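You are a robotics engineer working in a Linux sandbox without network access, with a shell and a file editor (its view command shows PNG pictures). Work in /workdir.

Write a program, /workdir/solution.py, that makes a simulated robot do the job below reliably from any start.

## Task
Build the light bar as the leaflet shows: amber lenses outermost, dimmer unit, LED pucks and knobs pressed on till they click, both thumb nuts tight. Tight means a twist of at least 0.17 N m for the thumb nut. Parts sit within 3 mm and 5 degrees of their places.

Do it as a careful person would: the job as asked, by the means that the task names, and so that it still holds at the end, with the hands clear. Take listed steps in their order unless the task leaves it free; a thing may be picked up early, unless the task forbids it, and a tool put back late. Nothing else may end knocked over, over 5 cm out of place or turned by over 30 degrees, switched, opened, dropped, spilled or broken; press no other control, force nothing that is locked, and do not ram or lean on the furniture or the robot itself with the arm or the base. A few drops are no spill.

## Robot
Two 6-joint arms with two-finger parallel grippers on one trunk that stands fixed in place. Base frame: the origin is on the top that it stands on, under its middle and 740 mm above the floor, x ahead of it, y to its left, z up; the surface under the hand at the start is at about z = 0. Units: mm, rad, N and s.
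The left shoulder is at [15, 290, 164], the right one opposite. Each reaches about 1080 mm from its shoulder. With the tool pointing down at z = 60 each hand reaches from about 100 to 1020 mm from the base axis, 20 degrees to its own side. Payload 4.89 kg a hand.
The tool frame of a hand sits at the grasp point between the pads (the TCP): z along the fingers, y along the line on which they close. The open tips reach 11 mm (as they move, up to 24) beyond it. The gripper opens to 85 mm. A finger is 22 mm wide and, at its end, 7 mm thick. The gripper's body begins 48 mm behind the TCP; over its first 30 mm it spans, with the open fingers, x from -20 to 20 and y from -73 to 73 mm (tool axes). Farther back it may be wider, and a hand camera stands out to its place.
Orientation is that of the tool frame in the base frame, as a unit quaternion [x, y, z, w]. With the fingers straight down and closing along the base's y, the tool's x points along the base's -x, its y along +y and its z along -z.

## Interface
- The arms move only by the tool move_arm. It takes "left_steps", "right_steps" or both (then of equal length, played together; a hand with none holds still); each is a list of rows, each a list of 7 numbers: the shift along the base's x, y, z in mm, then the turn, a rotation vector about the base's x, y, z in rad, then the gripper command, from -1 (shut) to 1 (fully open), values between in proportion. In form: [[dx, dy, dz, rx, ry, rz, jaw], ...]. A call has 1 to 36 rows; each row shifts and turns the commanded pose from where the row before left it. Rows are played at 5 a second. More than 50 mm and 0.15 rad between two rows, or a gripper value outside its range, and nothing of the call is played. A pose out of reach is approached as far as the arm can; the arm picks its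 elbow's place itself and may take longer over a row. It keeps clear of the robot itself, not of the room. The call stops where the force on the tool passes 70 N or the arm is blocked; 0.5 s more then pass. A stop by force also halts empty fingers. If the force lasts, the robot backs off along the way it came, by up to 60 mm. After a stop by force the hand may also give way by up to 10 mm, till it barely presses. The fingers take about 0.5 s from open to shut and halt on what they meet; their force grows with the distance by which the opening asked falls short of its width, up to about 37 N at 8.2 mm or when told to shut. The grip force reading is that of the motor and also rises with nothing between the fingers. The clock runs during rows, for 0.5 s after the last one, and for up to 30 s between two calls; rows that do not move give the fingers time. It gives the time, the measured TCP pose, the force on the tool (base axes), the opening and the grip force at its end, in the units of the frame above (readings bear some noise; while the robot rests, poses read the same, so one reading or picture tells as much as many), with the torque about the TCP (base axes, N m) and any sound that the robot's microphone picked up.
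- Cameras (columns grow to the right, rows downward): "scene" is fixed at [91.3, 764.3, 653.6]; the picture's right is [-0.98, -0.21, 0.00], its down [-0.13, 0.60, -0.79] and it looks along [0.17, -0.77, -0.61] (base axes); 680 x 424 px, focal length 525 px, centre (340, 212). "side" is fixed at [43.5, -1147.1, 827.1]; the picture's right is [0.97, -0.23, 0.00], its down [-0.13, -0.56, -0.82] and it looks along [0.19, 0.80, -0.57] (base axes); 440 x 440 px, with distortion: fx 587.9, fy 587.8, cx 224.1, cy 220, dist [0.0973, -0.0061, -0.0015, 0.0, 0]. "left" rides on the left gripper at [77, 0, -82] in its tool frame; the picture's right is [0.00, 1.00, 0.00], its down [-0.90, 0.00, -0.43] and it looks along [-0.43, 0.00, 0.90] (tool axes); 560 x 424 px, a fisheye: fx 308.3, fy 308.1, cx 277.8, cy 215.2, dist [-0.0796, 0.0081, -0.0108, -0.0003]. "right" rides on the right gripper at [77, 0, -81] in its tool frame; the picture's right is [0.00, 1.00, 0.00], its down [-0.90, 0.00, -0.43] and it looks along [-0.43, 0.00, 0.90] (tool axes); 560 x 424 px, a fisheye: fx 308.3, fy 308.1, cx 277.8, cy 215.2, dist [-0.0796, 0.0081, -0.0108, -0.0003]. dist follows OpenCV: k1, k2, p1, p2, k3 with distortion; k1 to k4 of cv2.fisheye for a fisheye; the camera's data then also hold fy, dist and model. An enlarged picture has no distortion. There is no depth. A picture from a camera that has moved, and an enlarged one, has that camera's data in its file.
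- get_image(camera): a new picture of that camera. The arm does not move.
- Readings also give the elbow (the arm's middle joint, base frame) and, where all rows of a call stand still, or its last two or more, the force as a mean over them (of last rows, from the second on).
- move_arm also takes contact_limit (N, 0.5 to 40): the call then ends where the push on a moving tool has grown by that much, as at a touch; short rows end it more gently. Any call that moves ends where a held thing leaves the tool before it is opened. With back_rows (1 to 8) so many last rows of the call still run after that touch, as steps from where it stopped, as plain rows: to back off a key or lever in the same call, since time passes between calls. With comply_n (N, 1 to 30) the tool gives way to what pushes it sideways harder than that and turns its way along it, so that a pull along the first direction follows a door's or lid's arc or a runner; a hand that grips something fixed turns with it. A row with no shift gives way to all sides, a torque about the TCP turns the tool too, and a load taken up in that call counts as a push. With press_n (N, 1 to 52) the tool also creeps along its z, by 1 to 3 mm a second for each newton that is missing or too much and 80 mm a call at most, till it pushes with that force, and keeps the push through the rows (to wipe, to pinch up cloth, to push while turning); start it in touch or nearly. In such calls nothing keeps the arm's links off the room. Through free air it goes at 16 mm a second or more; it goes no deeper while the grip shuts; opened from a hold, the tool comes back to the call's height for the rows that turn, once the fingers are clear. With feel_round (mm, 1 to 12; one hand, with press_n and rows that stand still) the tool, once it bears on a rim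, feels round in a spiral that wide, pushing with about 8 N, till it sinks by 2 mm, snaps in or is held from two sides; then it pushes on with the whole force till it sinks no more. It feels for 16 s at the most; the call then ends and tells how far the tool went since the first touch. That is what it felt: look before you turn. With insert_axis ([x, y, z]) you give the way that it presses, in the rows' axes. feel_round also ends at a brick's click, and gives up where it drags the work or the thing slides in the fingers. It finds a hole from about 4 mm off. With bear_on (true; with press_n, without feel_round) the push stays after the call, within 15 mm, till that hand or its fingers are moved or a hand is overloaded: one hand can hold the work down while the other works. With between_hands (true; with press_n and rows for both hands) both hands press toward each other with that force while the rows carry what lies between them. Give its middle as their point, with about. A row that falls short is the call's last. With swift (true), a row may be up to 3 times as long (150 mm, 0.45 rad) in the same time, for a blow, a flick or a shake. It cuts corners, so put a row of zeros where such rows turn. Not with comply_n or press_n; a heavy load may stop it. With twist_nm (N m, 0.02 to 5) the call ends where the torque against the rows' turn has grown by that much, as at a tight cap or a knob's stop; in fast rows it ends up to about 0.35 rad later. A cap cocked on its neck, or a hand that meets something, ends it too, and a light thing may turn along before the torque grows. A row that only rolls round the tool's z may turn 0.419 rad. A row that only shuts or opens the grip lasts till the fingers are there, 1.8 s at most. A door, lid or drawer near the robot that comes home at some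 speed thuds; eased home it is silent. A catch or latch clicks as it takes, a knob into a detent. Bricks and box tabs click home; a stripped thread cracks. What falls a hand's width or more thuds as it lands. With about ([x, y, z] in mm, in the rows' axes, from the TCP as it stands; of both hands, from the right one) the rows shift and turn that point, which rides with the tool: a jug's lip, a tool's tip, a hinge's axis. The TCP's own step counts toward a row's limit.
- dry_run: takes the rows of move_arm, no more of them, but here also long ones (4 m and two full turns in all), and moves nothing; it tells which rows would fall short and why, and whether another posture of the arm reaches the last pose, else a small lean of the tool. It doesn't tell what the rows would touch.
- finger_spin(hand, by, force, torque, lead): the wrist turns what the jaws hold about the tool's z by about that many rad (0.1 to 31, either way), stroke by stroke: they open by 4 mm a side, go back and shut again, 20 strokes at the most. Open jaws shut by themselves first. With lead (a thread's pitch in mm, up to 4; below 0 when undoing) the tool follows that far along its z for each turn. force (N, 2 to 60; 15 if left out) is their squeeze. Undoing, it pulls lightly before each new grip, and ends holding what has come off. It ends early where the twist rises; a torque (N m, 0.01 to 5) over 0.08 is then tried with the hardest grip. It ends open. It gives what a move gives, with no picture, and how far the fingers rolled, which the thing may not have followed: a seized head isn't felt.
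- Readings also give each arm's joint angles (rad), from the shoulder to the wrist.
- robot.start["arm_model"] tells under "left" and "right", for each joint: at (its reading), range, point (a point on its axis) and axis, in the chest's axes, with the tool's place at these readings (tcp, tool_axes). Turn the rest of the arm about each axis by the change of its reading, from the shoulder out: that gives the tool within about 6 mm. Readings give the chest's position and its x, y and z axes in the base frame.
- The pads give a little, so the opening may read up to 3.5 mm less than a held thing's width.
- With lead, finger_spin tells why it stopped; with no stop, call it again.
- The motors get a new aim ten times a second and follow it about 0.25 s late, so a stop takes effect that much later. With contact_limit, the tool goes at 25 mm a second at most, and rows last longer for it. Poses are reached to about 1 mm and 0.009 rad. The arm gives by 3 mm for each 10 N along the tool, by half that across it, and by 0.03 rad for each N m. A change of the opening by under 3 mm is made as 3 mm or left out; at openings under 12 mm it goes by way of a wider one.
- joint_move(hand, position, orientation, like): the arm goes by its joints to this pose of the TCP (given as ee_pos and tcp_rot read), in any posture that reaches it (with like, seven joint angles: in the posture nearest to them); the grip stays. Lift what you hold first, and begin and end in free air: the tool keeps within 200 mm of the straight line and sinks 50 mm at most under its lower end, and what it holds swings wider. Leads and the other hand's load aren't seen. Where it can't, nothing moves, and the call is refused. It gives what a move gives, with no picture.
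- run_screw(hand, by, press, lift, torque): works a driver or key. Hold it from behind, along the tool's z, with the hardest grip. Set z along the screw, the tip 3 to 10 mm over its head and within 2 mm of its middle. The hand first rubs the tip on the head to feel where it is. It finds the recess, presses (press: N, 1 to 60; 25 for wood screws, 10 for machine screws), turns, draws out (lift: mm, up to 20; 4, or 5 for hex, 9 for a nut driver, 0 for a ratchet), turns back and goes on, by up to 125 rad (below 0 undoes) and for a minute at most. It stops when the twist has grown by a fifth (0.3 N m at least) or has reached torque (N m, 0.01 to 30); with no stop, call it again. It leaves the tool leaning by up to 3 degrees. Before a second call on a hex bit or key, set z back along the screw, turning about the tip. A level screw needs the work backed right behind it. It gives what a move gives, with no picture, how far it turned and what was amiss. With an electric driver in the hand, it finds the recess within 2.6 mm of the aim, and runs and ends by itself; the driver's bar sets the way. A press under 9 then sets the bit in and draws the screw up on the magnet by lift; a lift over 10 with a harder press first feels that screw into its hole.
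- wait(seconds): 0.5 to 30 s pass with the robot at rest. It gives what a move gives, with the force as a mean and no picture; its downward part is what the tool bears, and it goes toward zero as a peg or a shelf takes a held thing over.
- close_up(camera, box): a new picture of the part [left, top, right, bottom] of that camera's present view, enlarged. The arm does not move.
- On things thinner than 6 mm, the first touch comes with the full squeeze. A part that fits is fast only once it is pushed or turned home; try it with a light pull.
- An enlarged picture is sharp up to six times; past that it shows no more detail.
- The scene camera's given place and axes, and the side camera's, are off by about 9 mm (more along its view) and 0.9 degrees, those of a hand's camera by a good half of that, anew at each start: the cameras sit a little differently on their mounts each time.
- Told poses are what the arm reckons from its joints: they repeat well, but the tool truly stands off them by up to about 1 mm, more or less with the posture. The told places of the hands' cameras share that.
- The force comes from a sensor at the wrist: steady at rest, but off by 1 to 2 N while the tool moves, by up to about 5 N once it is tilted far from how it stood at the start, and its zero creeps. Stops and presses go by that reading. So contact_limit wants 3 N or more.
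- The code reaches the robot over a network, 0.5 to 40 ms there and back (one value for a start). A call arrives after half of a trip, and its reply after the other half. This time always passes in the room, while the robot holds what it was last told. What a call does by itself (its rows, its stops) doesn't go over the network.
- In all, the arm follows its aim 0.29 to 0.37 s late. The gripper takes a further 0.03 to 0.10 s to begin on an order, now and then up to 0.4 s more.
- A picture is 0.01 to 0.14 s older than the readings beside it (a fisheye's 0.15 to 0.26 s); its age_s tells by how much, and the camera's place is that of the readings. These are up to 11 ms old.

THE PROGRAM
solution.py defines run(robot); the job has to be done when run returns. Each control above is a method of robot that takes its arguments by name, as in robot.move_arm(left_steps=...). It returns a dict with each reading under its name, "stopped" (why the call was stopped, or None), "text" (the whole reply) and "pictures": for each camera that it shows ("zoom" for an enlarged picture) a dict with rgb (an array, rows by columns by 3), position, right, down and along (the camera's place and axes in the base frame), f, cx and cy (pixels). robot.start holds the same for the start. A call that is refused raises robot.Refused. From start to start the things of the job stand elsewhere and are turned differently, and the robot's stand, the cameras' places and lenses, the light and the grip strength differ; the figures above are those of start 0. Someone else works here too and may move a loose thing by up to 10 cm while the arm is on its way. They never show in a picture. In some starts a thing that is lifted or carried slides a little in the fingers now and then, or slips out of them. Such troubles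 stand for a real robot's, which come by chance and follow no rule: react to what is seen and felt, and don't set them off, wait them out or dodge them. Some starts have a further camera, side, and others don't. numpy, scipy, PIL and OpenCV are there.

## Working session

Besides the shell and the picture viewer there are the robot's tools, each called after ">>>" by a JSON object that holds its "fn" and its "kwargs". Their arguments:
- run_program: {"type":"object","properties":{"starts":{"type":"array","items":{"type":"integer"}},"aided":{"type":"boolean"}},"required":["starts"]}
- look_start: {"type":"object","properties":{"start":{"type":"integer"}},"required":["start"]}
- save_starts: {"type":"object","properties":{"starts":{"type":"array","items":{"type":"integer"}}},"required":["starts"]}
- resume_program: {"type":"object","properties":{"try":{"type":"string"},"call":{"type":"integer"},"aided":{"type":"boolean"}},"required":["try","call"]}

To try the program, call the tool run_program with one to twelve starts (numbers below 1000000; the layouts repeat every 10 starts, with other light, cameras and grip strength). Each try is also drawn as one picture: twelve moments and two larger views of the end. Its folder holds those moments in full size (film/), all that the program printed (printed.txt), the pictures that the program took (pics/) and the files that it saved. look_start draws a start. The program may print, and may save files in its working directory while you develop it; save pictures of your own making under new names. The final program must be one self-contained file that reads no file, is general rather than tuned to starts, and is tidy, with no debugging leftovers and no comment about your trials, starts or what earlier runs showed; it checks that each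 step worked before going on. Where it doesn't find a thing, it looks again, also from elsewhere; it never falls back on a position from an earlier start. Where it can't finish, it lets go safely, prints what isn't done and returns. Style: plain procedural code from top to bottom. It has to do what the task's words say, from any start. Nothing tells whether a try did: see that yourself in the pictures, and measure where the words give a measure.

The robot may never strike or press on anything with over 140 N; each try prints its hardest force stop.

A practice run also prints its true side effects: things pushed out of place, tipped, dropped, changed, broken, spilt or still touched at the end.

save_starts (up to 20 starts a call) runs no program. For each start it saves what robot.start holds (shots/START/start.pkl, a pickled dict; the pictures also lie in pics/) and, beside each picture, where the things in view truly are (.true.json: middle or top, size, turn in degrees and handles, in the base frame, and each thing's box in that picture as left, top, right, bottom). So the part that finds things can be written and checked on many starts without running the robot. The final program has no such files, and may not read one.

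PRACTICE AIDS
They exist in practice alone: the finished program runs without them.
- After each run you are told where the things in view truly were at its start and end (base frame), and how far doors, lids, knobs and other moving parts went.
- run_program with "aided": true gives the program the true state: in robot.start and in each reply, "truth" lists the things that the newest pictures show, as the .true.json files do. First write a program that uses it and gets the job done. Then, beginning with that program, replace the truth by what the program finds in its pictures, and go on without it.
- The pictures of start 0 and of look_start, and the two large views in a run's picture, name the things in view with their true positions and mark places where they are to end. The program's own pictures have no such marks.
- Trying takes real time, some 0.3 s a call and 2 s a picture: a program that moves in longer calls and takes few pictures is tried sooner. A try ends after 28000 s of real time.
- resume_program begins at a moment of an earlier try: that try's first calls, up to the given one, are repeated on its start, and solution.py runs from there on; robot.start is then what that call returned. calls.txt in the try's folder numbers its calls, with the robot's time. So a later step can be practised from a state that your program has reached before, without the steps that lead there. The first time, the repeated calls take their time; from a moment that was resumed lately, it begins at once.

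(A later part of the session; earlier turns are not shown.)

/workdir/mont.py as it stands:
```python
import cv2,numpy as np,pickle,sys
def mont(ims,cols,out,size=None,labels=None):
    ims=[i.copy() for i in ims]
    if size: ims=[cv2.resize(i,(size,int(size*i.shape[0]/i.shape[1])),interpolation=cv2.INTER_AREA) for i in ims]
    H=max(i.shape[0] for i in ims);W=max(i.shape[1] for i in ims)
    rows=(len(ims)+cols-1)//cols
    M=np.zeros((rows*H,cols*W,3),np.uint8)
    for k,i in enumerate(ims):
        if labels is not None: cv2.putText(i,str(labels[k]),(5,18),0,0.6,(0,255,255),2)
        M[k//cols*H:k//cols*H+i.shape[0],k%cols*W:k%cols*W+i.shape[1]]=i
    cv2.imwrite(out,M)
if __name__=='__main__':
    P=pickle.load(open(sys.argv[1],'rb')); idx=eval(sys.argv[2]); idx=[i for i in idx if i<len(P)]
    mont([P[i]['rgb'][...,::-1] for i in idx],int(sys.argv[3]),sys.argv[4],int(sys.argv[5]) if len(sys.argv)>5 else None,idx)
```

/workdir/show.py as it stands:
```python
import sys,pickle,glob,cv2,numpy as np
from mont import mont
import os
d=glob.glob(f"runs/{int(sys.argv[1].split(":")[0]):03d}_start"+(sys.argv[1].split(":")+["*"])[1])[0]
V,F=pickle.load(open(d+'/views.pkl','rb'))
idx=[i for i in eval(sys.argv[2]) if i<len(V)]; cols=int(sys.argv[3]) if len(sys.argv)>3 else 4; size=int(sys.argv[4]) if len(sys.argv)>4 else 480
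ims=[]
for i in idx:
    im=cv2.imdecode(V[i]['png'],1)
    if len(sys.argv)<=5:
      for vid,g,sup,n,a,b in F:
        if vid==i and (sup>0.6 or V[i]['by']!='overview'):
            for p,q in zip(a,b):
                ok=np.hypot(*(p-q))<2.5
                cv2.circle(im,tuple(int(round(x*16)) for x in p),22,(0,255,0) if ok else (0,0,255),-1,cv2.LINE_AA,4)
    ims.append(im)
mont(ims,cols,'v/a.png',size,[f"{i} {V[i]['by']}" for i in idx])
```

>>> {"fn": "run_program", "kwargs": {"starts": [3,4,6,7,8,9,10,11,12,15]}}

```text
start 3: the program ran to its end; ended at 1228 s after 802 calls; force stops 0; side effects: none; picture: runs/016_start3/film.png
truly, at the start (base frame, mm): heat sink middle [251.0, -71.0, 40.0], turned -96.0 degrees; reflector cup middle [266.0, 349.0, 21.0], turned -93.0 degrees; amber lens middle [219.0, -342.0, 13.0], turned -97.0 degrees; reflector cup middle [338.0, 347.0, 21.0], turned -93.0 degrees; opal lens middle [281.0, -424.0, 13.0], turned -97.0 degrees; reflector cup middle [332.0, 275.0, 21.0], turned -93.0 degrees; opal lens middle [208.0, -413.0, 13.0], turned -97.0 degrees; reflector cup middle [332.0, 202.0, 21.0], turned -93.0 degrees; amber lens middle [292.0, -349.0, 13.0], turned -97.0 degrees; light bar cover middle [387.0, -102.0, 23.0], turned -96.0 degrees; spacer sleeve middle [199.0, -489.0, 25.0], turned -97.0 degrees; spacer sleeve middle [258.0, -496.0, 25.0], turned -97.0 degrees; dimmer unit middle [190.0, 348.0, 32.0], turned -90.0 degrees; led puck middle [184.0, 270.0, 10.0], turned -93.0 degrees; led puck middle [185.0, 206.0, 10.0], turned -93.0 degrees; led puck middle [253.0, 201.0, 10.0], turned -93.0 degrees
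truly, at the end (base frame, mm): heat sink middle [248.0, -71.0, 40.0], turned -97.0 degrees; reflector cup middle [255.0, -15.0, 41.0], turned -144.0 degrees; amber lens middle [236.0, -174.0, 61.0], turned -74.0 degrees; reflector cup middle [242.0, -127.0, 41.0], turned -144.0 degrees; opal lens middle [255.0, -16.0, 61.0], turned -29.0 degrees; reflector cup middle [236.0, -174.0, 41.0], turned -129.0 degrees; opal lens middle [242.0, -127.0, 61.0], turned -38.0 degrees; reflector cup middle [260.0, 32.0, 41.0], turned -114.0 degrees; amber lens middle [261.0, 32.0, 61.0], turned -43.0 degrees; light bar cover middle [248.0, -71.0, 47.0], turned -97.0 degrees; spacer sleeve middle [264.0, 69.0, 45.0], turned 24.0 degrees; spacer sleeve middle [231.0, -211.0, 45.0], turned -14.0 degrees; dimmer unit middle [248.0, -71.0, 52.0], turned -96.0 degrees; led puck middle [260.0, 32.0, 30.0], turned -115.0 degrees; led puck middle [236.0, -174.0, 30.0], turned -99.0 degrees; led puck middle [242.0, -127.0, 30.0], turned -129.0 degrees
The light bar is built.
END calls 802 dry 279 views 99 real 840 bar 25

start 4: the program ran to its end; ended at 1227 s after 777 calls; force stops 0; side effects: none; picture: runs/016_start4/film.png
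truly, at the start (base frame, mm): heat sink middle [229.0, 11.0, 40.0], turned -89.0 degrees; reflector cup middle [278.0, 410.0, 21.0], turned -90.0 degrees; amber lens middle [223.0, -301.0, 13.0], turned -64.0 degrees; reflector cup middle [350.0, 412.0, 21.0], turned -90.0 degrees; opal lens middle [321.0, -335.0, 13.0], turned -64.0 degrees; reflector cup middle [348.0, 340.0, 21.0], turned -90.0 degrees; opal lens middle [253.0, -366.0, 13.0], turned -64.0 degrees; reflector cup middle [350.0, 267.0, 21.0], turned -90.0 degrees; amber lens middle [288.0, -267.0, 13.0], turned -64.0 degrees; light bar cover middle [356.0, 5.0, 23.0], turned -86.0 degrees; spacer sleeve middle [287.0, -434.0, 25.0], turned -64.0 degrees; spacer sleeve middle [341.0, -408.0, 25.0], turned -64.0 degrees; dimmer unit middle [202.0, 406.0, 32.0], turned -87.0 degrees; led puck middle [199.0, 328.0, 10.0], turned -90.0 degrees; led puck middle [203.0, 264.0, 10.0], turned -90.0 degrees; led puck middle [271.0, 262.0, 10.0], turned -90.0 degrees
truly, at the end (base frame, mm): heat sink middle [227.0, 10.0, 40.0], turned -89.0 degrees; reflector cup middle [228.0, -94.0, 41.0], turned -165.0 degrees; amber lens middle [225.0, 114.0, 61.0], turned -18.0 degrees; reflector cup middle [227.0, -46.0, 41.0], turned -164.0 degrees; opal lens middle [226.0, 66.0, 61.0], turned -3.0 degrees; reflector cup middle [226.0, 66.0, 41.0], turned -134.0 degrees; opal lens middle [227.0, -46.0, 61.0], turned -18.0 degrees; reflector cup middle [225.0, 114.0, 41.0], turned -119.0 degrees; amber lens middle [228.0, -94.0, 61.0], turned -33.0 degrees; light bar cover middle [226.0, 9.0, 47.0], turned -89.0 degrees; spacer sleeve middle [225.0, 151.0, 45.0], turned 14.0 degrees; spacer sleeve middle [228.0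, -131.0, 45.0], turned 14.0 degrees; dimmer unit middle [227.0, 10.0, 52.0], turned -89.0 degrees; led puck middle [226.0, 114.0, 30.0], turned -119.0 degrees; led puck middle [227.0, -46.0, 30.0], turned -120.0 degrees; led puck middle [227.0, -94.0, 30.0], turned -135.0 degrees
The light bar is built.
END calls 777 dry 239 views 102 real 824 bar 25

start 6: the program ran to its end; ended at 522 s after 291 calls; force stops 0; side effects: none; picture: runs/016_start6/film.png
truly, at the start (base frame, mm): heat sink middle [235.0, -91.0, 40.0], turned -88.0 degrees; reflector cup middle [240.0, 300.0, 21.0], turned -89.0 degrees; amber lens middle [254.0, -344.0, 13.0], turned -84.0 degrees; reflector cup middle [312.0, 303.0, 21.0], turned -89.0 degrees; opal lens middle [333.0, -411.0, 13.0], turned -84.0 degrees; reflector cup middle [311.0, 231.0, 21.0], turned -89.0 degrees; opal lens middle [259.0, -416.0, 13.0], turned -84.0 degrees; reflector cup middle [315.0, 158.0, 21.0], turned -89.0 degrees; amber lens middle [327.0, -335.0, 13.0], turned -84.0 degrees; light bar cover middle [392.0, -77.0, 23.0], turned -81.0 degrees; spacer sleeve middle [267.0, -492.0, 25.0], turned -84.0 degrees; spacer sleeve middle [326.0, -486.0, 25.0], turned -84.0 degrees; dimmer unit middle [164.0, 296.0, 32.0], turned -86.0 degrees; led puck middle [163.0, 218.0, 10.0], turned -89.0 degrees; led puck middle [168.0, 154.0, 10.0], turned -89.0 degrees; led puck middle [236.0, 152.0, 10.0], turned -89.0 degrees
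truly, at the end (base frame, mm): heat sink middle [235.0, -92.0, 40.0], turned -88.0 degrees; reflector cup middle [240.0, 300.0, 21.0], turned -89.0 degrees; amber lens middle [254.0, -344.0, 13.0], turned -84.0 degrees; reflector cup middle [312.0, 303.0, 21.0], turned -89.0 degrees; opal lens middle [333.0, -411.0, 13.0], turned -84.0 degrees; reflector cup middle [311.0, 231.0, 21.0], turned -89.0 degrees; opal lens middle [259.0, -416.0, 13.0], turned -84.0 degrees; reflector cup middle [315.0, 158.0, 21.0], turned -89.0 degrees; amber lens middle [327.0, -335.0, 13.0], turned -84.0 degrees; light bar cover middle [392.0, -77.0, 23.0], turned -81.0 degrees; spacer sleeve middle [267.0, -492.0, 25.0], turned -84.0 degrees; spacer sleeve middle [326.0, -486.0, 25.0], turned -84.0 degrees; dimmer unit middle [235.0, -92.0, 52.0], turned -88.0 degrees; led puck middle [231.0, 12.0, 30.0], turned -102.0 degrees; led puck middle [168.0, 154.0, 10.0], turned -89.0 degrees; led puck middle [233.0, -36.0, 30.0], turned -102.0 degrees
Not done: LED puck, reflector cup, reflector cup, reflector cup, reflector cup, amber lens, amber lens, opal lens, opal lens, spacer sleeve, spacer sleeve, cover, thumb nut, thumb nut, knob, knob
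END calls 291 dry 37 views 59 real 408 bar 9

start 7: the program ran to its end; ended at 1215 s after 716 calls; force stops 0; side effects: none; picture: runs/016_start7/film.png
truly, at the start (base frame, mm): heat sink middle [255.0, 12.0, 40.0], turned -89.0 degrees; reflector cup middle [277.0, 445.0, 21.0], turned -66.0 degrees; amber lens middle [259.0, -229.0, 13.0], turned -101.0 degrees; reflector cup middle [342.0, 477.0, 21.0], turned -66.0 degrees; opal lens middle [315.0, -316.0, 13.0], turned -101.0 degrees; reflector cup middle [369.0, 410.0, 21.0], turned -66.0 degrees; opal lens middle [243.0, -300.0, 13.0], turned -101.0 degrees; reflector cup middle [402.0, 345.0, 21.0], turned -66.0 degrees; amber lens middle [331.0, -242.0, 13.0], turned -101.0 degrees; light bar cover middle [429.0, 10.0, 23.0], turned 100.0 degrees; spacer sleeve middle [227.0, -374.0, 25.0], turned -101.0 degrees; spacer sleeve middle [286.0, -386.0, 25.0], turned -101.0 degrees; dimmer unit middle [209.0, 411.0, 32.0], turned -63.0 degrees; led puck middle [239.0, 339.0, 10.0], turned -66.0 degrees; led puck middle [269.0, 282.0, 10.0], turned -66.0 degrees; led puck middle [332.0, 308.0, 10.0], turned -66.0 degrees
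truly, at the end (base frame, mm): heat sink middle [254.0, 11.0, 40.0], turned -89.0 degrees; reflector cup middle [256.0, -93.0, 41.0], turned -140.0 degrees; amber lens middle [257.0, -93.0, 61.0], turned -85.0 degrees; reflector cup middle [254.0, 67.0, 41.0], turned -140.0 degrees; opal lens middle [254.0, 67.0, 61.0], turned -55.0 degrees; reflector cup middle [255.0, -45.0, 41.0], turned -139.0 degrees; opal lens middle [256.0, -45.0, 61.0], turned -70.0 degrees; reflector cup middle [253.0, 115.0, 41.0], turned -115.0 degrees; amber lens middle [253.0, 116.0, 61.0], turned -55.0 degrees; light bar cover middle [255.0, 11.0, 47.0], turned 91.0 degrees; spacer sleeve middle [252.0, 152.0, 45.0], turned -40.0 degrees; spacer sleeve middle [256.0, -130.0, 45.0], turned -41.0 degrees; dimmer unit middle [254.0, 11.0, 52.0], turned -89.0 degrees; led puck middle [252.0, 115.0, 30.0], turned -95.0 degrees; led puck middle [255.0, -45.0, 30.0], turned -98.0 degrees; led puck middle [256.0, -93.0, 30.0], turned -124.0 degrees
The light bar is built.
END calls 716 dry 196 views 97 real 812 bar 25

start 8: the program ran to its end; ended at 420 s after 278 calls; force stops 0; side effects: none; picture: runs/016_start8/film.png
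truly, at the start (base frame, mm): heat sink middle [181.0, -70.0, 40.0], turned 117.0 degrees; reflector cup middle [330.0, 360.0, 21.0], turned -102.0 degrees; amber lens middle [253.0, -302.0, 13.0], turned -92.0 degrees; reflector cup middle [401.0, 347.0, 21.0], turned -102.0 degrees; opal lens middle [323.0, -378.0, 13.0], turned -92.0 degrees; reflector cup middle [384.0, 277.0, 21.0], turned -102.0 degrees; opal lens middle [249.0, -374.0, 13.0], turned -92.0 degrees; reflector cup middle [371.0, 205.0, 21.0], turned -102.0 degrees; amber lens middle [326.0, -302.0, 13.0], turned -92.0 degrees; light bar cover middle [392.0, -32.0, 23.0], turned -93.0 degrees; spacer sleeve middle [246.0, -450.0, 25.0], turned -92.0 degrees; spacer sleeve middle [306.0, -452.0, 25.0], turned -92.0 degrees; dimmer unit middle [255.0, 372.0, 32.0], turned -99.0 degrees; led puck middle [236.0, 296.0, 10.0], turned -102.0 degrees; led puck middle [227.0, 233.0, 10.0], turned -102.0 degrees; led puck middle [293.0, 217.0, 10.0], turned -102.0 degrees
truly, at the end (base frame, mm): heat sink middle [182.0, -69.0, 40.0], turned 117.0 degrees; reflector cup middle [330.0, 360.0, 21.0], turned -102.0 degrees; amber lens middle [253.0, -302.0, 13.0], turned -92.0 degrees; reflector cup middle [401.0, 347.0, 21.0], turned -102.0 degrees; opal lens middle [323.0, -378.0, 13.0], turned -92.0 degrees; reflector cup middle [384.0, 277.0, 21.0], turned -102.0 degrees; opal lens middle [249.0, -374.0, 13.0], turned -92.0 degrees; reflector cup middle [371.0, 205.0, 21.0], turned -102.0 degrees; amber lens middle [326.0, -302.0, 13.0], turned -92.0 degrees; light bar cover middle [392.0, -32.0, 23.0], turned -93.0 degrees; spacer sleeve middle [246.0, -450.0, 25.0], turned -92.0 degrees;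 spacer sleeve middle [306.0, -452.0, 25.0], turned -92.0 degrees; dimmer unit middle [182.0, -69.0, 52.0], turned 117.0 degrees; led puck middle [188.0, 94.0, 6.0], turned 30.0 degrees; led puck middle [227.0, 233.0, 10.0], turned -102.0 degrees; led puck middle [293.0, 217.0, 10.0], turned -102.0 degrees
Not done: LED puck, LED puck, LED puck, LED puck, reflector cup, reflector cup, reflector cup, reflector cup, amber lens, amber lens, opal lens, opal lens, spacer sleeve, spacer sleeve, cover, thumb nut, thumb nut, knob, knob
END calls 278 dry 47 views 48 real 302 bar 6

start 9: the program ran to its end; ended at 1228 s after 795 calls; force stops 0; side effects: none; picture: runs/016_start9/film.png
truly, at the start (base frame, mm): heat sink middle [227.0, 21.0, 40.0], turned -95.0 degrees; reflector cup middle [280.0, 434.0, 21.0], turned -87.0 degrees; amber lens middle [236.0, -255.0, 13.0], turned -105.0 degrees; reflector cup middle [352.0, 440.0, 21.0], turned -87.0 degrees; opal lens middle [287.0, -345.0, 13.0], turned -105.0 degrees; reflector cup middle [354.0, 368.0, 21.0], turned -87.0 degrees; opal lens middle [216.0, -324.0, 13.0], turned -105.0 degrees; reflector cup middle [361.0, 295.0, 21.0], turned -87.0 degrees; amber lens middle [307.0, -272.0, 13.0], turned -105.0 degrees; light bar cover middle [364.0, 49.0, 23.0], turned -100.0 degrees; spacer sleeve middle [197.0, -398.0, 25.0], turned -105.0 degrees; spacer sleeve middle [255.0, -413.0, 25.0], turned -105.0 degrees; dimmer unit middle [205.0, 425.0, 32.0], turned -84.0 degrees; led puck middle [207.0, 347.0, 10.0], turned -87.0 degrees; led puck middle [215.0, 284.0, 10.0], turned -87.0 degrees; led puck middle [283.0, 285.0, 10.0], turned -87.0 degrees
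truly, at the end (base frame, mm): heat sink middle [226.0, 20.0, 40.0], turned -95.0 degrees; reflector cup middle [217.0, -83.0, 41.0], turned -152.0 degrees; amber lens middle [217.0, -83.0, 61.0], turned -80.0 degrees; reflector cup middle [222.0, -35.0, 41.0], turned -152.0 degrees; opal lens middle [231.0, 76.0, 61.0], turned -50.0 degrees; reflector cup middle [231.0, 76.0, 41.0], turned -137.0 degrees; opal lens middle [222.0, -34.0, 61.0], turned -64.0 degrees; reflector cup middle [235.0, 124.0, 41.0], turned -137.0 degrees; amber lens middle [236.0, 123.0, 61.0], turned -65.0 degrees; light bar cover middle [226.0, 20.0, 47.0], turned -95.0 degrees; spacer sleeve middle [214.0, -120.0, 45.0], turned -50.0 degrees; spacer sleeve middle [238.0, 161.0, 45.0], turned -33.0 degrees; dimmer unit middle [226.0, 20.0, 52.0], turned -95.0 degrees; led puck middle [235.0, 124.0, 30.0], turned -121.0 degrees; led puck middle [221.0, -35.0, 30.0], turned -108.0 degrees; led puck middle [217.0, -83.0, 30.0], turned -121.0 degrees
The light bar is built.
END calls 795 dry 272 views 97 real 800 bar 25

start 10: the program ran to its end; ended at 1393 s after 756 calls; force stops 0; side effects: none; picture: runs/016_start10/film.png
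truly, at the start (base frame, mm): heat sink middle [225.0, -32.0, 40.0], turned -97.0 degrees; reflector cup middle [286.0, 355.0, 21.0], turned -85.0 degrees; amber lens middle [226.0, -285.0, 13.0], turned -97.0 degrees; reflector cup middle [358.0, 363.0, 21.0], turned -85.0 degrees; opal lens middle [287.0, -368.0, 13.0], turned -97.0 degrees; reflector cup middle [362.0, 291.0, 21.0], turned -85.0 degrees; opal lens middle [214.0, -357.0, 13.0], turned -97.0 degrees; reflector cup middle [371.0, 219.0, 21.0], turned -85.0 degrees; amber lens middle [298.0, -293.0, 13.0], turned -97.0 degrees; light bar cover middle [354.0, -39.0, 23.0], turned -77.0 degrees; spacer sleeve middle [205.0, -432.0, 25.0], turned -97.0 degrees; spacer sleeve middle [264.0, -440.0, 25.0], turned -97.0 degrees; dimmer unit middle [211.0, 345.0, 32.0], turned -82.0 degrees; led puck middle [215.0, 267.0, 10.0], turned -85.0 degrees; led puck middle [224.0, 204.0, 10.0], turned -85.0 degrees; led puck middle [292.0, 207.0, 10.0], turned -85.0 degrees
truly, at the end (base frame, mm): heat sink middle [225.0, -32.0, 40.0], turned -97.0 degrees; reflector cup middle [238.0, 71.0, 41.0], turned -127.0 degrees; amber lens middle [213.0, -136.0, 61.0], turned -60.0 degrees; reflector cup middle [218.0, -88.0, 41.0], turned -137.0 degrees; opal lens middle [218.0, -87.0, 61.0], turned -44.0 degrees; reflector cup middle [212.0, -136.0, 41.0], turned -137.0 degrees; opal lens middle [233.0, 23.0, 61.0], turned -44.0 degrees; reflector cup middle [232.0, 23.0, 41.0], turned -123.0 degrees; amber lens middle [239.0, 71.0, 61.0], turned -73.0 degrees; light bar cover middle [225.0, -31.0, 47.0], turned -97.0 degrees; spacer sleeve middle [243.0, 108.0, 45.0], turned -30.0 degrees; spacer sleeve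 middle [208.0, -172.0, 45.0], turned -30.0 degrees; dimmer unit middle [225.0, -32.0, 52.0], turned -97.0 degrees; led puck middle [238.0, 71.0, 30.0], turned -122.0 degrees; led puck middle [232.0, 24.0, 30.0], turned -122.0 degrees; led puck middle [218.0, -87.0, 30.0], turned -122.0 degrees
Not done: thumb nut, thumb nut, knob, knob
END calls 756 dry 255 views 97 real 900 bar 21

start 11: the program ran to its end; ended at 1368 s after 961 calls; force stops 0; side effects: none; picture: runs/016_start11/film.png
truly, at the start (base frame, mm): heat sink middle [197.0, 114.0, 40.0], turned -96.0 degrees; reflector cup middle [359.0, 510.0, 21.0], turned -89.0 degrees; amber lens middle [184.0, -138.0, 13.0], turned -101.0 degrees; reflector cup middle [431.0, 513.0, 21.0], turned -89.0 degrees; opal lens middle [241.0, -224.0, 13.0], turned -101.0 degrees; reflector cup middle [431.0, 441.0, 21.0], turned -89.0 degrees; opal lens middle [168.0, -208.0, 13.0], turned -101.0 degrees; reflector cup middle [435.0, 368.0, 21.0], turned -89.0 degrees; amber lens middle [256.0, -150.0, 13.0], turned -101.0 degrees; light bar cover middle [382.0, 133.0, 23.0], turned -95.0 degrees; spacer sleeve middle [154.0, -283.0, 25.0], turned -101.0 degrees; spacer sleeve middle [213.0, -294.0, 25.0], turned -101.0 degrees; dimmer unit middle [284.0, 505.0, 32.0], turned -86.0 degrees; led puck middle [283.0, 426.0, 10.0], turned -89.0 degrees; led puck middle [288.0, 363.0, 10.0], turned -89.0 degrees; led puck middle [356.0, 362.0, 10.0], turned -89.0 degrees
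truly, at the end (base frame, mm): heat sink middle [196.0, 114.0, 40.0], turned -94.0 degrees; reflector cup middle [189.0, 10.0, 41.0], turned 177.0 degrees; amber lens middle [189.0, 10.0, 61.0], turned -90.0 degrees; reflector cup middle [192.0, 58.0, 41.0], turned -168.0 degrees; opal lens middle [192.0, 58.0, 61.0], turned -79.0 degrees; reflector cup middle [199.0, 169.0, 41.0], turned -153.0 degrees; opal lens middle [199.0, 168.0, 61.0], turned -90.0 degrees; reflector cup middle [203.0, 217.0, 41.0], turned -137.0 degrees; amber lens middle [203.0, 217.0, 61.0], turned 150.0 degrees; light bar cover middle [196.0, 113.0, 47.0], turned -94.0 degrees; spacer sleeve middle [186.0, -27.0, 45.0], turned -59.0 degrees; spacer sleeve middle [206.0, 255.0, 45.0], turned -105.0 degrees; dimmer unit middle [196.0, 114.0, 52.0], turned -94.0 degrees; led puck middle [189.0, 10.0, 30.0], turned -153.0 degrees; led puck middle [192.0, 58.0, 30.0], turned -137.0 degrees; led puck middle [200.0, 170.0, 30.0], turned -153.0 degrees
The light bar is built.
END calls 961 dry 420 views 99 real 949 bar 25

start 12: the program ran to its end; ended at 1428 s after 827 calls; force stops 0; side effects: none; picture: runs/016_start12/film.png
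truly, at the start (base frame, mm): heat sink middle [187.0, -82.0, 40.0], turned 88.0 degrees; reflector cup middle [261.0, 344.0, 21.0], turned -82.0 degrees; amber lens middle [291.0, -327.0, 13.0], turned -109.0 degrees; reflector cup middle [332.0, 357.0, 21.0], turned -82.0 degrees; opal lens middle [336.0, -421.0, 13.0], turned -109.0 degrees; reflector cup middle [341.0, 285.0, 21.0], turned -82.0 degrees; opal lens middle [266.0, -395.0, 13.0], turned -109.0 degrees; reflector cup middle [354.0, 214.0, 21.0], turned -82.0 degrees; amber lens middle [361.0, -349.0, 13.0], turned -109.0 degrees; light bar cover middle [356.0, -71.0, 23.0], turned 70.0 degrees; spacer sleeve middle [242.0, -467.0, 25.0], turned -109.0 degrees; spacer sleeve middle [299.0, -486.0, 25.0], turned -109.0 degrees; dimmer unit middle [187.0, 329.0, 32.0], turned -79.0 degrees; led puck middle [196.0, 252.0, 10.0], turned -82.0 degrees; led puck middle [209.0, 189.0, 10.0], turned -82.0 degrees; led puck middle [277.0, 197.0, 10.0], turned -82.0 degrees
truly, at the end (base frame, mm): heat sink middle [184.0, -82.0, 40.0], turned 87.0 degrees; reflector cup middle [191.0, 21.0, 41.0], turned -144.0 degrees; amber lens middle [190.0, 21.0, 61.0], turned -52.0 degrees; reflector cup middle [181.0, -138.0, 41.0], turned -145.0 degrees; opal lens middle [181.0, -137.0, 61.0], turned -52.0 degrees; reflector cup middle [187.0, -27.0, 41.0], turned -130.0 degrees; opal lens middle [187.0, -26.0, 61.0], turned -21.0 degrees; reflector cup middle [178.0, -186.0, 41.0], turned -84.0 degrees; amber lens middle [178.0, -186.0, 61.0], turned -68.0 degrees; light bar cover middle [184.0, -82.0, 47.0], turned 87.0 degrees; spacer sleeve middle [176.0, -223.0, 45.0], turned -7.0 degrees; spacer sleeve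 middle [193.0, 59.0, 45.0], turned -23.0 degrees; dimmer unit middle [184.0, -82.0, 52.0], turned -93.0 degrees; led puck middle [190.0, 21.0, 30.0], turned -100.0 degrees; led puck middle [188.0, -27.0, 30.0], turned -100.0 degrees; led puck middle [178.0, -186.0, 30.0], turned 35.0 degrees
The light bar is built.
END calls 827 dry 249 views 107 real 931 bar 25

start 15: the program ran to its end; ended at 566 s after 336 calls; force stops 0; side effects: none; picture: runs/016_start15/film.png
truly, at the start (base frame, mm): heat sink middle [272.0, 18.0, 40.0], turned -90.0 degrees; reflector cup middle [345.0, 435.0, 21.0], turned -100.0 degrees; amber lens middle [195.0, -278.0, 13.0], turned -87.0 degrees; reflector cup middle [416.0, 424.0, 21.0], turned -100.0 degrees; opal lens middle [271.0, -348.0, 13.0], turned -87.0 degrees; reflector cup middle [401.0, 354.0, 21.0], turned -100.0 degrees; opal lens middle [197.0, -350.0, 13.0], turned -87.0 degrees; reflector cup middle [391.0, 281.0, 21.0], turned -100.0 degrees; amber lens middle [268.0, -272.0, 13.0], turned -87.0 degrees; light bar cover middle [412.0, 6.0, 23.0], turned -113.0 degrees; spacer sleeve middle [201.0, -426.0, 25.0], turned -87.0 degrees; spacer sleeve middle [261.0, -423.0, 25.0], turned -87.0 degrees; dimmer unit middle [269.0, 444.0, 32.0], turned -97.0 degrees; led puck middle [253.0, 368.0, 10.0], turned -100.0 degrees; led puck middle [246.0, 304.0, 10.0], turned -100.0 degrees; led puck middle [313.0, 290.0, 10.0], turned -100.0 degrees
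truly, at the end (base frame, mm): heat sink middle [273.0, 18.0, 40.0], turned -90.0 degrees; reflector cup middle [345.0, 435.0, 21.0], turned -100.0 degrees; amber lens middle [195.0, -278.0, 13.0], turned -87.0 degrees; reflector cup middle [416.0, 424.0, 21.0], turned -100.0 degrees; opal lens middle [271.0, -348.0, 13.0], turned -87.0 degrees; reflector cup middle [401.0, 354.0, 21.0], turned -100.0 degrees; opal lens middle [197.0, -350.0, 13.0], turned -87.0 degrees; reflector cup middle [391.0, 281.0, 21.0], turned -100.0 degrees; amber lens middle [268.0, -272.0, 13.0], turned -87.0 degrees; light bar cover middle [413.0, 6.0, 23.0], turned -113.0 degrees; spacer sleeve middle [201.0, -426.0, 25.0], turned -87.0 degrees; spacer sleeve middle [261.0, -423.0, 25.0], turned -87.0 degrees; dimmer unit middle [273.0, 18.0, 52.0], turned -90.0 degrees; led puck middle [272.0, 122.0, 30.0], turned -145.0 degrees; led puck middle [424.0, 208.0, 13.0], turned 96.0 degrees; led puck middle [273.0, -38.0, 30.0], turned -145.0 degrees
Not done: LED puck, reflector cup, reflector cup, reflector cup, reflector cup, amber lens, amber lens, opal lens, opal lens, spacer sleeve, spacer sleeve, cover, thumb nut, thumb nut, knob, knob
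END calls 336 dry 58 views 65 real 429 bar 9
```

```bash
cd /workdir; python3 summ.py 16 | cut -c1-420
```

```text
== runs/016_start10 ['Not done: thumb nut, thumb nut, knob, knob', 'END calls 756 dry 255 views 97 real 900 bar 21']
  dimmer unit@0.0        #50 L30 bar0.99 held[v17 0.70 x-0.5 z0.5 r2.6]! RETRY(h=8.3) dim[0.70 -0.5 -0.2] h=8.3 LOWERFAIL SETDOWN held[v18 0.62 x0.2 z0.5 r-0.0]! L30 RETRY(h=-5.8) bar0.99 held[v21 0.84 x0.1 z-2.9 r0.7]! h=2.3 bar0.99 insp[v22 0.98 -0.3 -0.0 0.3] ~snap
  reflector cup@104.0    #275 L7 bar0.91 held[v41 0.93 x0.4 z-1.4 r4.4]! h=0.0 bar0.80 insp[v42 0.89 -0.2 0.1 -0.0]
  amber lens@104.0       #379 R0 GONE PICKFAIL SURVEY R7 bar0.89 ref[0.95 -0.1 0.0] held[v62 0.96 x-0.0 z-0.2 r-0.1] h=-0.1 bar0.81 insp[v63 0.97 0.3 -0.1 -0.5]
  thumb nut@141.0        #699 R0 ~thud {#710 stopped in row 10 (right hand): the held thing left the tool; the commanded pose is now th} thu[1.00 0.1 -0.1] h=-6.4 LOWERFAIL bar0.68 insp[v89 0.23 1.2 -0.0 0.3]BAD SURVEY R0 RETRY(h=-5.7) bar0.76 peg[0.60 0.1 0.8] held[v96 0.69 x0.2 z-0.7 r-0.6]! h=-4.5 r18.9 r15.7 r15.7 r15.7 r15.7 r15.7 r15.5 r15.7 TIGHTEN FALSE INSTALL FALSE
== runs/016_start11 ['The light bar is built.', 'END calls 961 dry 420 views 99 real 949 bar 25']
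  amber lens@104.0       #320 R22 amb[0.17 1.0 0.1] h=-5.6 LOWERFAIL SETDOWN held[v52 0.94 x-0.2 z-0.1 r0.0] R22 RETRY(h=-5.4) bar0.69 ref[0.95 -0.0 0.1] held[v55 0.91 x0.5 z0.1 r-0.1] h=-0.3 bar0.82 insp[v56 0.78 -0.3 -0.3 -0.5]
  spacer sleeve@141.0    #566 R7 spa[0.11 0.3 -0.7] h=-6.0 LOWERFAIL SETDOWN held[v70 0.93 x0.1 z-0.2 r-0.0] L0 RETRY(h=-5.7) bar0.83 peg[0.69 -0.0 -0.1] held[v73 0.91 x0.2 z0.1 r-0.1] h=0.4 bar0.83 insp[v74 0.94 0.1 -0.1 0.1]
== runs/016_start12 ['The light bar is built.', 'END calls 827 dry 249 views 107 real 931 bar 25']
  dimmer unit@0.0        #50 L30 bar0.96 held[v17 0.66 x-0.4 z1.7 r3.3]! RETRY(h=14.7) dim[0.66 -0.4 0.9] h=14.7 LOWERFAIL SETDOWN held[v18 0.77 x-2.0 z-3.3 r6.8]! L30 RETRY(h=-5.7) bar0.99 held[v21 0.90 x-0.3 z0.9 r-2.0] h=2.5 bar0.99 insp[v22 0.84 -3.0 -1.1 2.3]BAD R0 RETRY(h=-6.6) bar1.00 held[v25 0.59 x0.4 z-0.8 r-0.1]! h=-6.6 LOWERFAIL SETDOWN held[v26 0.77 x0.4 z-0.3 r-0.1] L0 RETRY(h=-5.5) bar0.98 held[v29 0.7
  spacer sleeve@141.0    #627 R0 bar0.65 peg[0.64 0.2 -0.3] held[v81 0.82 x-0.4 z-0.1 r-0.2] h=0.0 bar0.61 insp[v82 0.97 -0.7 -0.2 0.8]
== runs/016_start15 ['Not done: LED puck, reflector cup, reflector cup, reflector cup, reflector cup, amber lens, amber lens, opal lens, opal lens, spacer sleeve, spacer sleeve, cover, thumb nut, thumb nut, knob, knob', 'END calls 336 dry 58 views 65 real 429 bar 9']
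  dimmer unit@0.0        #50 L7 bar1.00 held[v17 0.80 x-0.0 z0.1 r-0.3] h=1.7 bar1.00 insp[v18 1.00 -0.1 -0.3 -0.6] ~snap {#83 stopped in row 3 (left hand): the held thing left the tool; the commanded pose is now the }
  LED puck@-56.0         #169 L7 {#192 stopped in row 9 (left hand): the held thing left the tool; the commanded pose is now the } LED[1.00 0.4 0.3] h=-5.9 LOWERFAIL bar0.67 insp[v28 0.67 0.1 -0.3 0.5]BAD SURVEY L0 RETRY(h=-5.8) bar0.94 held[v35 0.99 x-0.0 z0.3 r0.1] h=1.9 bar0.93 insp[v36 0.98 -0.2 -0.1 -0.3] ~snap
  LED puck@-104.0        #238 SURVEY SURVEY SURVEY SURVEY SURVEY SURVEY SURVEY INSTALL FALSE
== runs/016_start3 ['The light bar is built.', 'END calls 802 dry 279 views 99 real 840 bar 25']
  LED puck@104.0         #102 L15 bar0.90 held[v21 0.95 x-0.2 z-3.3 r0.1]! h=1.3 bar0.89 insp[v22 0.99 -0.1 -0.1 -0.3] ~snap
  knob@-15.0             #757 SURVEY R0 bar0.82 peg[0.86 -0.2 -0.1] held[v97 1.00 x-0.2 z-0.1 r0.7] h=1.5 bar0.80 insp[v98 0.98 -0.4 -0.0 -0.2] ~snap
== runs/016_start4 ['The light bar is built.', 'END calls 777 dry 239 views 102 real 824 bar 25']
  dimmer unit@0.0        #50 L37 GONE PICKFAIL SURVEY L37 bar0.99 held[v22 0.81 x-0.1 z2.3 r0.0]! h=3.7 bar0.91 insp[v23 0.73 0.5 0.1 -0.8] ~snap
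  spacer sleeve@141.0    #568 R7 bar0.74 peg[0.69 0.2 -0.1] held[v74 0.86 x0.4 z-0.5 r0.0] h=-0.7 bar0.63 insp[v75 0.97 0.6 -0.3 -0.1]
  thumb nut@-141.0       #679 R0 bar0.82 peg[0.62 0.3 0.2] held[v90 1.00 x0.5 z-2.8 r0.6]! h=6.8 r19.0 r18.9 r0.0 bar0.91 insp[v91 0.91 -0.1 0.1 0.5]
  knob@15.0              #705 R0 bar0.78 peg[0.88 0.9 -0.2] held[v94 1.00 x0.3 z-0.3 r0.7] RETRY(h=6.9) bar0.82 peg[0.81 0.1 0.0] held[v96 1.00 x-0.2 z-0.0 r0.0] h=1.0 bar0.81 insp[v97 0.94 -0.3 0.0 -0.1] ~snap
== runs/016_start6 ['Not done: LED puck, reflector cup, reflector cup, reflector cup, reflector cup, amber lens, amber lens, opal lens, opal lens, spacer sleeve, spacer sleeve, cover, thumb nut, thumb nut, knob, knob', 'END calls 291 dry 37 views 59 real 408 bar 9']
  LED puck@-104.0        #193 SURVEY SURVEY SURVEY SURVEY SURVEY SURVEY SURVEY INSTALL FALSE
== runs/016_start7 ['The light bar is built.', 'END calls 716 dry 196 views 97 real 812 bar 25']
  knob@15.0              #644 R0 bar0.77 peg[0.76 0.5 0.8] held[v89 0.97 x0.1 z-0.4 r0.7] RETRY(h=7.2) bar0.81 peg[0.76 0.1 0.0] held[v91 1.00 x0.2 z0.0 r-0.0] h=1.5 bar0.78 insp[v92 1.00 -0.3 0.2 0.1] ~snap
== runs/016_start8 ['Not done: LED puck, LED puck, LED puck, LED puck, reflector cup, reflector cup, reflector cup, reflector cup, amber lens, amber lens, opal lens, opal lens, spacer sleeve, spacer sleeve, cover, thumb nut, thumb nut, knob, knob', 'END calls 278 dry 47 views 48 real 302 bar 6']
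  LED puck@104.0         #88 L15 bar0.86 held[v21 0.97 x-0.0 z-0.1 r0.2] h=1.6 bar0.84 insp[v22 0.98 -0.1 -0.4 -0.5] PRESS_HOME FALSE L15 RETRY(h=-5.5) bar0.89 held[v25 0.92 x-0.1 z-0.5 r-0.1] h=1.3 bar0.88 insp[v26 0.99 0.3 -0.6 -0.8] PRESS_HOME FALSE L15 RETRY(h=-6.8) bar0.88 held[v29 0.95 x0.2 z0.0 r0.0] h=1.8 bar0.88 insp[v30 0.99 0.1 -0.4 -0.6] PRESS_HOME FALSE L15 RETRY(h=-6.2) bar0.88 held[v33 0.95 x-0.2 z0.3 
== runs/016_start9 ['The light bar is built.', 'END calls 795 dry 272 views 97 real 800 bar 25']
  LED puck@56.0          #161 L7 bar1.00 held[v25 0.97 x1.2 z-3.0 r0.3]! h=1.2 bar0.92 insp[v26 0.99 -0.2 -0.2 -0.4] ~snap
  knob@-15.0             #753 R0 bar0.85 peg[0.76 0.1 0.0] held[v93 0.95 x-0.5 z-0.1 r0.7] RETRY(h=7.2) bar0.88 peg[0.79 0.0 -0.0] held[v95 0.93 x0.1 z0.0 r0.0] h=1.4 bar0.83 insp[v96 0.96 -0.3 -0.0 -0.4] ~snap
```

```bash
cd /workdir && grep -n "< survey" runs/016_start6/log.txt | head -2 | cut -c1-1200; python3 show.py 16:6 "range(11,15)" 2 700
```

```text
48:< survey None ([('cover', [391.1, -76.8, 0.0]), ('dimme', [164.7, 296.1, 4.4]), ('refle', [315.0, 159.1, 4.4]), ('refle', [241.3, 300.4, 4.4]), ('refle', [313.2, 303.0, 4.4]), ('refle', [311.8, 231.2, 4.4]), ('LED p', [164.1, 217.8, 4.4]), ('LED p', [236.6, 152.5, 4.4]), ('LED p', [237.5, 220.9, 4.4]), ('amber', [325.6, -334.6, 4.4]), ('opal ', [258.0, -415.5, 4.4]), ('thumb', [396.4, -324.1, 4.4]), ('amber', [253.2, -343.6, 4.4]), ('thumb', [401.4, -379.5, 4.4]), ('opal ', [331.9, -410.3, 4.4]), ('space', [325.1, -485.4, 4.4]), ('space', [265.4, -491.2, 4.4]), ('knob', [412.9, -482.5, 4.4]), ('knob', [408.3, -433.0, 4.4])], [([240.0, 229.0, 6.5, 90.0, 0.0], [129.0, 126.0, 6.0]), ([332.19, -406.88, 6.5, 5.71, 0.0], [126.0, 127.0, 6.0])])
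271:  < survey None ([('cover', [390.8, -77.0, 0.0]), ('refle', [315.2, 158.6, 4.4]), ('refle', [241.5, 300.4, 4.4]), ('refle', [313.3, 303.1, 4.4]), ('refle', [311.5, 231.3, 4.4]), ('amber', [325.5, -334.5, 4.4]), ('amber', [253.1, -343.5, 4.4]), ('opal ', [258.0, -415.4, 4.4]), ('thumb', [396.1, -324.4, 4.4]), ('thumb', [401.3, -379.4, 4.4]), ('opal ', [331.9, -410.3, 4.4]), ('space', [325.0, -485.4, 4.4]), ('space', [265.3, -491.1, 4.4]), ('knob', [408.3, -433.0, 4.4]), ('knob', [413.0, -482.6, 4.4])], [([240.92, 228.4, 6.5, 0.52, 0.0], [126.0, 129.0, 6.0]), ([331.87, -406.92, 6.5, 5.57, 0.0], [126.0, 126.0, 6.0])])
```

View /workdir/v/a.png

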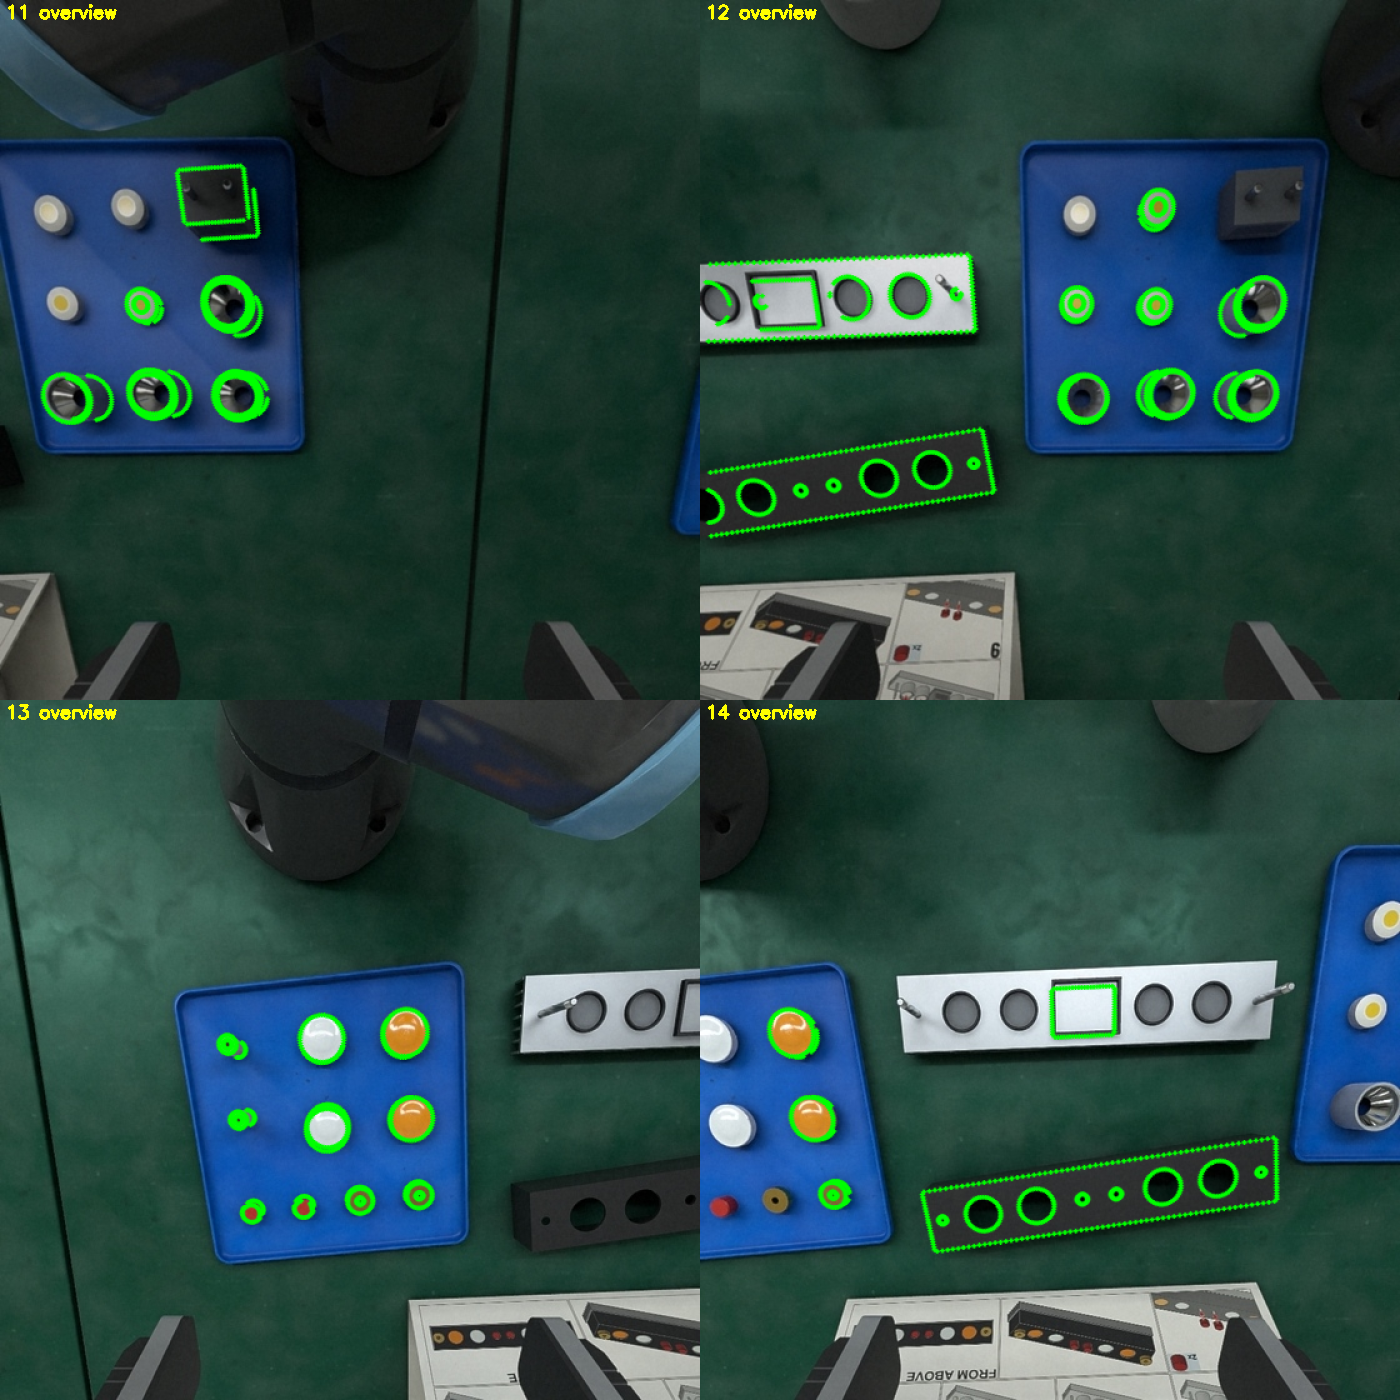

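```bash
cd /workdir && awk '/> install  thumb nut@141/{f=1} f' runs/016_start10/log.txt | grep -v "^ *fit v9[0-4]" | cut -c1-330 | head -75; python3 show.py 16:10 "[89,92,93,94,95,96]" 3 520 raw
```

```text
> install  thumb nut@141.0 #699 real513
  > pick  thumb nut[367.78, -298.28, 4.4, 90.0, 0.0] thumb nut@141.0 #699 real513
    > plan_grasp  thumb nut[367.78, -298.28, 4.4, 90.0, 0.0] thumb nut@141.0 #699 real513
      > plan_placing  right thumb nut [0.0, 0.0, 26.74, -60.0, 180.0] [243.01, 106.27, 71.38, 82.63, 0.0] #700 real513
      < plan_placing 1.05 
    < plan_grasp (right,-1.05,0.00) 
    #702 t837.2 move r 12  [367.8, -298.1, 121.4] F [0.1, 0.9, 0.2] T [-0.16, 0.03, 0.03] w 36.4 
    #703 t840.9 move r 15 {'contact_limit': 6} [367.9, -298.1, 51.1] F [0.3, 0.2, 0.2] T [-0.02, 0.06, 0.05] w 36.4 
    > look_at_part  right thumb nut[367.78, -298.28, 4.4, 90.0, 0.0] #703 real515
      fit v88 thumb nut 1 sup 1.00/80 [ 0.1  -0.12 -0.01] [0.22 0.1  0.  ] res 0.15
    < look_at_part True 
    #706 t844.5 move r 9 {'contact_limit': 4} [368.0, -298.0, 30.7] F [0.4, 0.3, 0.7] T [-0.05, 0.07, 0.05] w 36.4 
    err done [-0.29  0.58 -0.43] [ 0.52 -1.93  0.31] F [0.4, 0.3, 0.7]
    #707 t846.0 move r 3  [368.0, -298.0, 30.7] F [0.4, 0.2, 1.1] T [-0.05, 0.07, 0.06] w 23.7 
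    #708 t848.1 move r 7  [367.8, -298.0, 121.8] F [0.1, 0.2, -0.4] T [-0.04, 0.04, 0.02] w 23.7 
  < pick True 
  > lower_onto_seat  thumb nut@141.0 #708 real518
    > hover_by_seat  thumb nut@141.0 #708 real518
      > plan_placing  right thumb nut [0.09, -0.64, 26.31, -59.98, 179.89] [243.01, 106.27, 71.38, 82.63, 0.0] #708 real518
      < plan_placing 1.05 
      #710 t850.7 move r 19  [370.3, -78.1, 121.6] F [0.1, 0.1, 0.3] T [-0.01, 0.03, 0.02] w 0.0 heard: thud|stopped in row 10 (right hand): the held thing left the tool; the commanded pose is now the measured one
    < hover_by_seat None 
  < lower_onto_seat False 
  > inspect  right thumb nut@141.0 #710 real519
    > look_at_bar  right [243.01, 106.27, 77.88] #710 real519
      fit v89 heat sink 22 sup 0.68/237 [-0.3   0.94  0.12] [-0.51 -0.07 -0.08] res 0.10
    < look_at_bar v89 [224.25, -32.58, 0.12, 82.55, 0.0]
    fit v89 thumb nut 1 sup 0.23/82 [ 1.2  -0.02  0.3 ] [-7.35 -2.49  0.  ] res 0.42
  < inspect (None,False) 
  > survey  #712 real521
    #713 t856.3 move r 18  [339.5, -400.1, 339.1] F [0.2, 0.1, 0.6] T [-0.06, 0.02, 0.04] w 0.0 
    #714 t858.1 move l 6  [369.6, 399.8, 349.7] F [-0.4, -1.6, -1.0] T [0.22, -0.04, -0.06] w 84.8 
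    #717 t862.3 move l 12  [369.9, 130.0, 349.5] F [-0.2, -0.2, -1.4] T [0.04, 0.01, -0.03] w 84.8 
    #720 t866.5 move l 12  [339.4, 399.7, 339.6] F [-0.6, -1.6, -1.3] T [0.26, -0.08, -0.06] w 84.8 
    #721 t868.4 move r 6  [369.8, -399.7, 350.1] F [0.2, 0.3, 0.4] T [-0.06, 0.03, 0.03] w 85.3 
    #724 t872.6 move r 12  [370.1, -130.2, 349.5] F [0.5, -0.1, 1.2] T [0.03, 0.05, 0.03] w 85.3 
  < survey None ([('thumb', [344.3, -127.3, 0.0]), ('thumb', [360.8, -353.7, 4.4]), ('knob', [355.8, -407.7, 4.4]), ('knob', [349.5, -457.1, 4.4])], [([290.91, 281.68, 6.5, 4.9, 0.0], [127.0, 130.0, 6.0]), ([287.3, -365.72, 6.5, 82.79, 0.0], [126.0, 126.0, 6.0])])
  > pick  thumb nut[344.3, -127.35, 0.0, 90.0, 0.0] thumb nut@141.0 #726 real530
    > plan_grasp  thumb nut[344.3, -127.35, 0.0, 90.0, 0.0] thumb nut@141.0 #726 real530
      > plan_placing  right thumb nut [0.0, 0.0, 26.74, -30.0, 180.0] [242.7, 107.21, 70.12, 82.55, 0.0] #727 real531
      < plan_placing 0.52 
    < plan_grasp (right,-0.52,0.00) 
    #729 t878.0 move r 12  [344.1, -127.5, 121.9] F [0.2, 0.1, 0.5] T [-0.03, 0.05, 0.04] w 36.4 
    #730 t881.9 move r 16 {'contact_limit': 6} [344.3, -127.6, 46.2] F [0.2, 0.2, 1.1] T [-0.05, 0.05, 0.04] w 36.4 
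    > look_at_part  right thumb nut[344.3, -127.35, 0.0, 90.0, 0.0] #730 real532
    < look_at_part True 
    #733 t885.8 move r 10 {'contact_limit': 4} [345.3, -127.7, 23.6] F [0.3, 0.6, 0.5] T [-0.09, 0.06, 0.04] w 36.4 
    err done [ 0.24 -0.29  0.29] [1.73 1.   0.04] F [0.3, 0.6, 0.5]
    #734 t887.3 move r 3  [345.1, -127.6, 24.2] F [-0.2, 0.1, 3.8] T [-0.09, 0.1, 0.0] w 23.7 
    #735 t889.6 move r 8  [345.0, -128.0, 122.6] F [0.6, 0.2, -0.2] T [-0.04, 0.1, 0.02] w 23.7 
  < pick True 
  > lower_onto_seat  thumb nut@141.0 #735 real536
    > hover_by_seat  thumb nut@141.0 #735 real536
      > plan_placing  right thumb nut [-0.12, 0.08, 27.63, -30.0, 179.89] [242.7, 107.21, 70.12, 82.55, 0.0] #735 real536
      < plan_placing 0.52 
      #737 t892.8 move r 12  [245.4, 132.3, 122.2] F [0.0, -0.2, 0.4] T [0.02, 0.03, 0.03] w 23.7 
      > look_at_bar  right [242.7, 107.21, 70.12] #737 real537
        fit v95 heat sink 21 sup 0.76/188 [ 0.81 -0.11  0.3 ] [-0.27 -0.2   0.18] res 0.26
      < look_at_bar v95 [225.5, -32.75, 0.3, 82.73, 0.0]
      fit v95 peg 1 sup 0.60/42 [ 0.12  0.77 -0.  ] [ 0.  0. -0.] res 0.41
    < hover_by_seat 0.52 
    #740 t894.8 move r 1  [244.0, 106.6, 122.3] F [0.2, 0.8, -0.2] T [-0.12, 0.06, 0.05] w 23.7 
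    #741 t895.9 move r 2 {'contact_limit': 6} [243.8, 107.4, 115.4] F [0.2, 0.2, 0.5] T [-0.03, 0.05, 0.04] w 23.7 
    > look_at_held  #741 real539
      fit v96 thumb nut 1 sup 0.69/68 [ 0.16 -0.1  -0.68] [ 0.   -0.61  0.  ] res 0.25
      fit v96 thumb nut 1 sup 0.68/68 [ 1.31 -0.05 -1.09] [-0.07 -1.81  0.  ] res 0.49
      fit v96 thumb nut 1 sup 0.44/68 [-3.38  0.13  6.22] [-0.01  1.05 -0.  ] res 0.68
      fit v96 thumb nut 1 sup 0.31/71 [ 2.09 -0.72 -1.23] [ 0.02 -2.95 -0.  ] res 1.07
      fit v96 thumb nut 1 sup 0.35/68 [ 0.03 -0.36  1.1 ] [-0.03 -8.32  0.  ] res 2.00
      fit v96 thumb nut 1 sup 0.46/69 [ 8.62 -0.45 -3.68] [ 0.14 -6.98 -0.  ] res 1.05
    < look_at_held True (array([-0.38, -0.02, 28.31]), array([0.55, 0.1 ]))
    #744 t898.4 move r 2 {'contact_limit': 6} [244.0, 107.3, 110.5] F [0.1, 0.0, 0.1] T [0.01, 0.04, 0.02] w 23.7 
    err done [ 0.47  0.32 -0.11] [-1.81  0.68  0.92] F [0.1, 0.0, 0.1]
    #745 t902.7 move r 18 {'contact_limit': 10} [243.1, 107.3, 94.1] F [-0.7, -0.6, 4.6] T [-0.02, -0.01, 0.04] w 23.7 
    err done [-0.43  0.32  1.49] [-1.81  0.68  0.92] F [-0.7, -0.6, 4.6]
```

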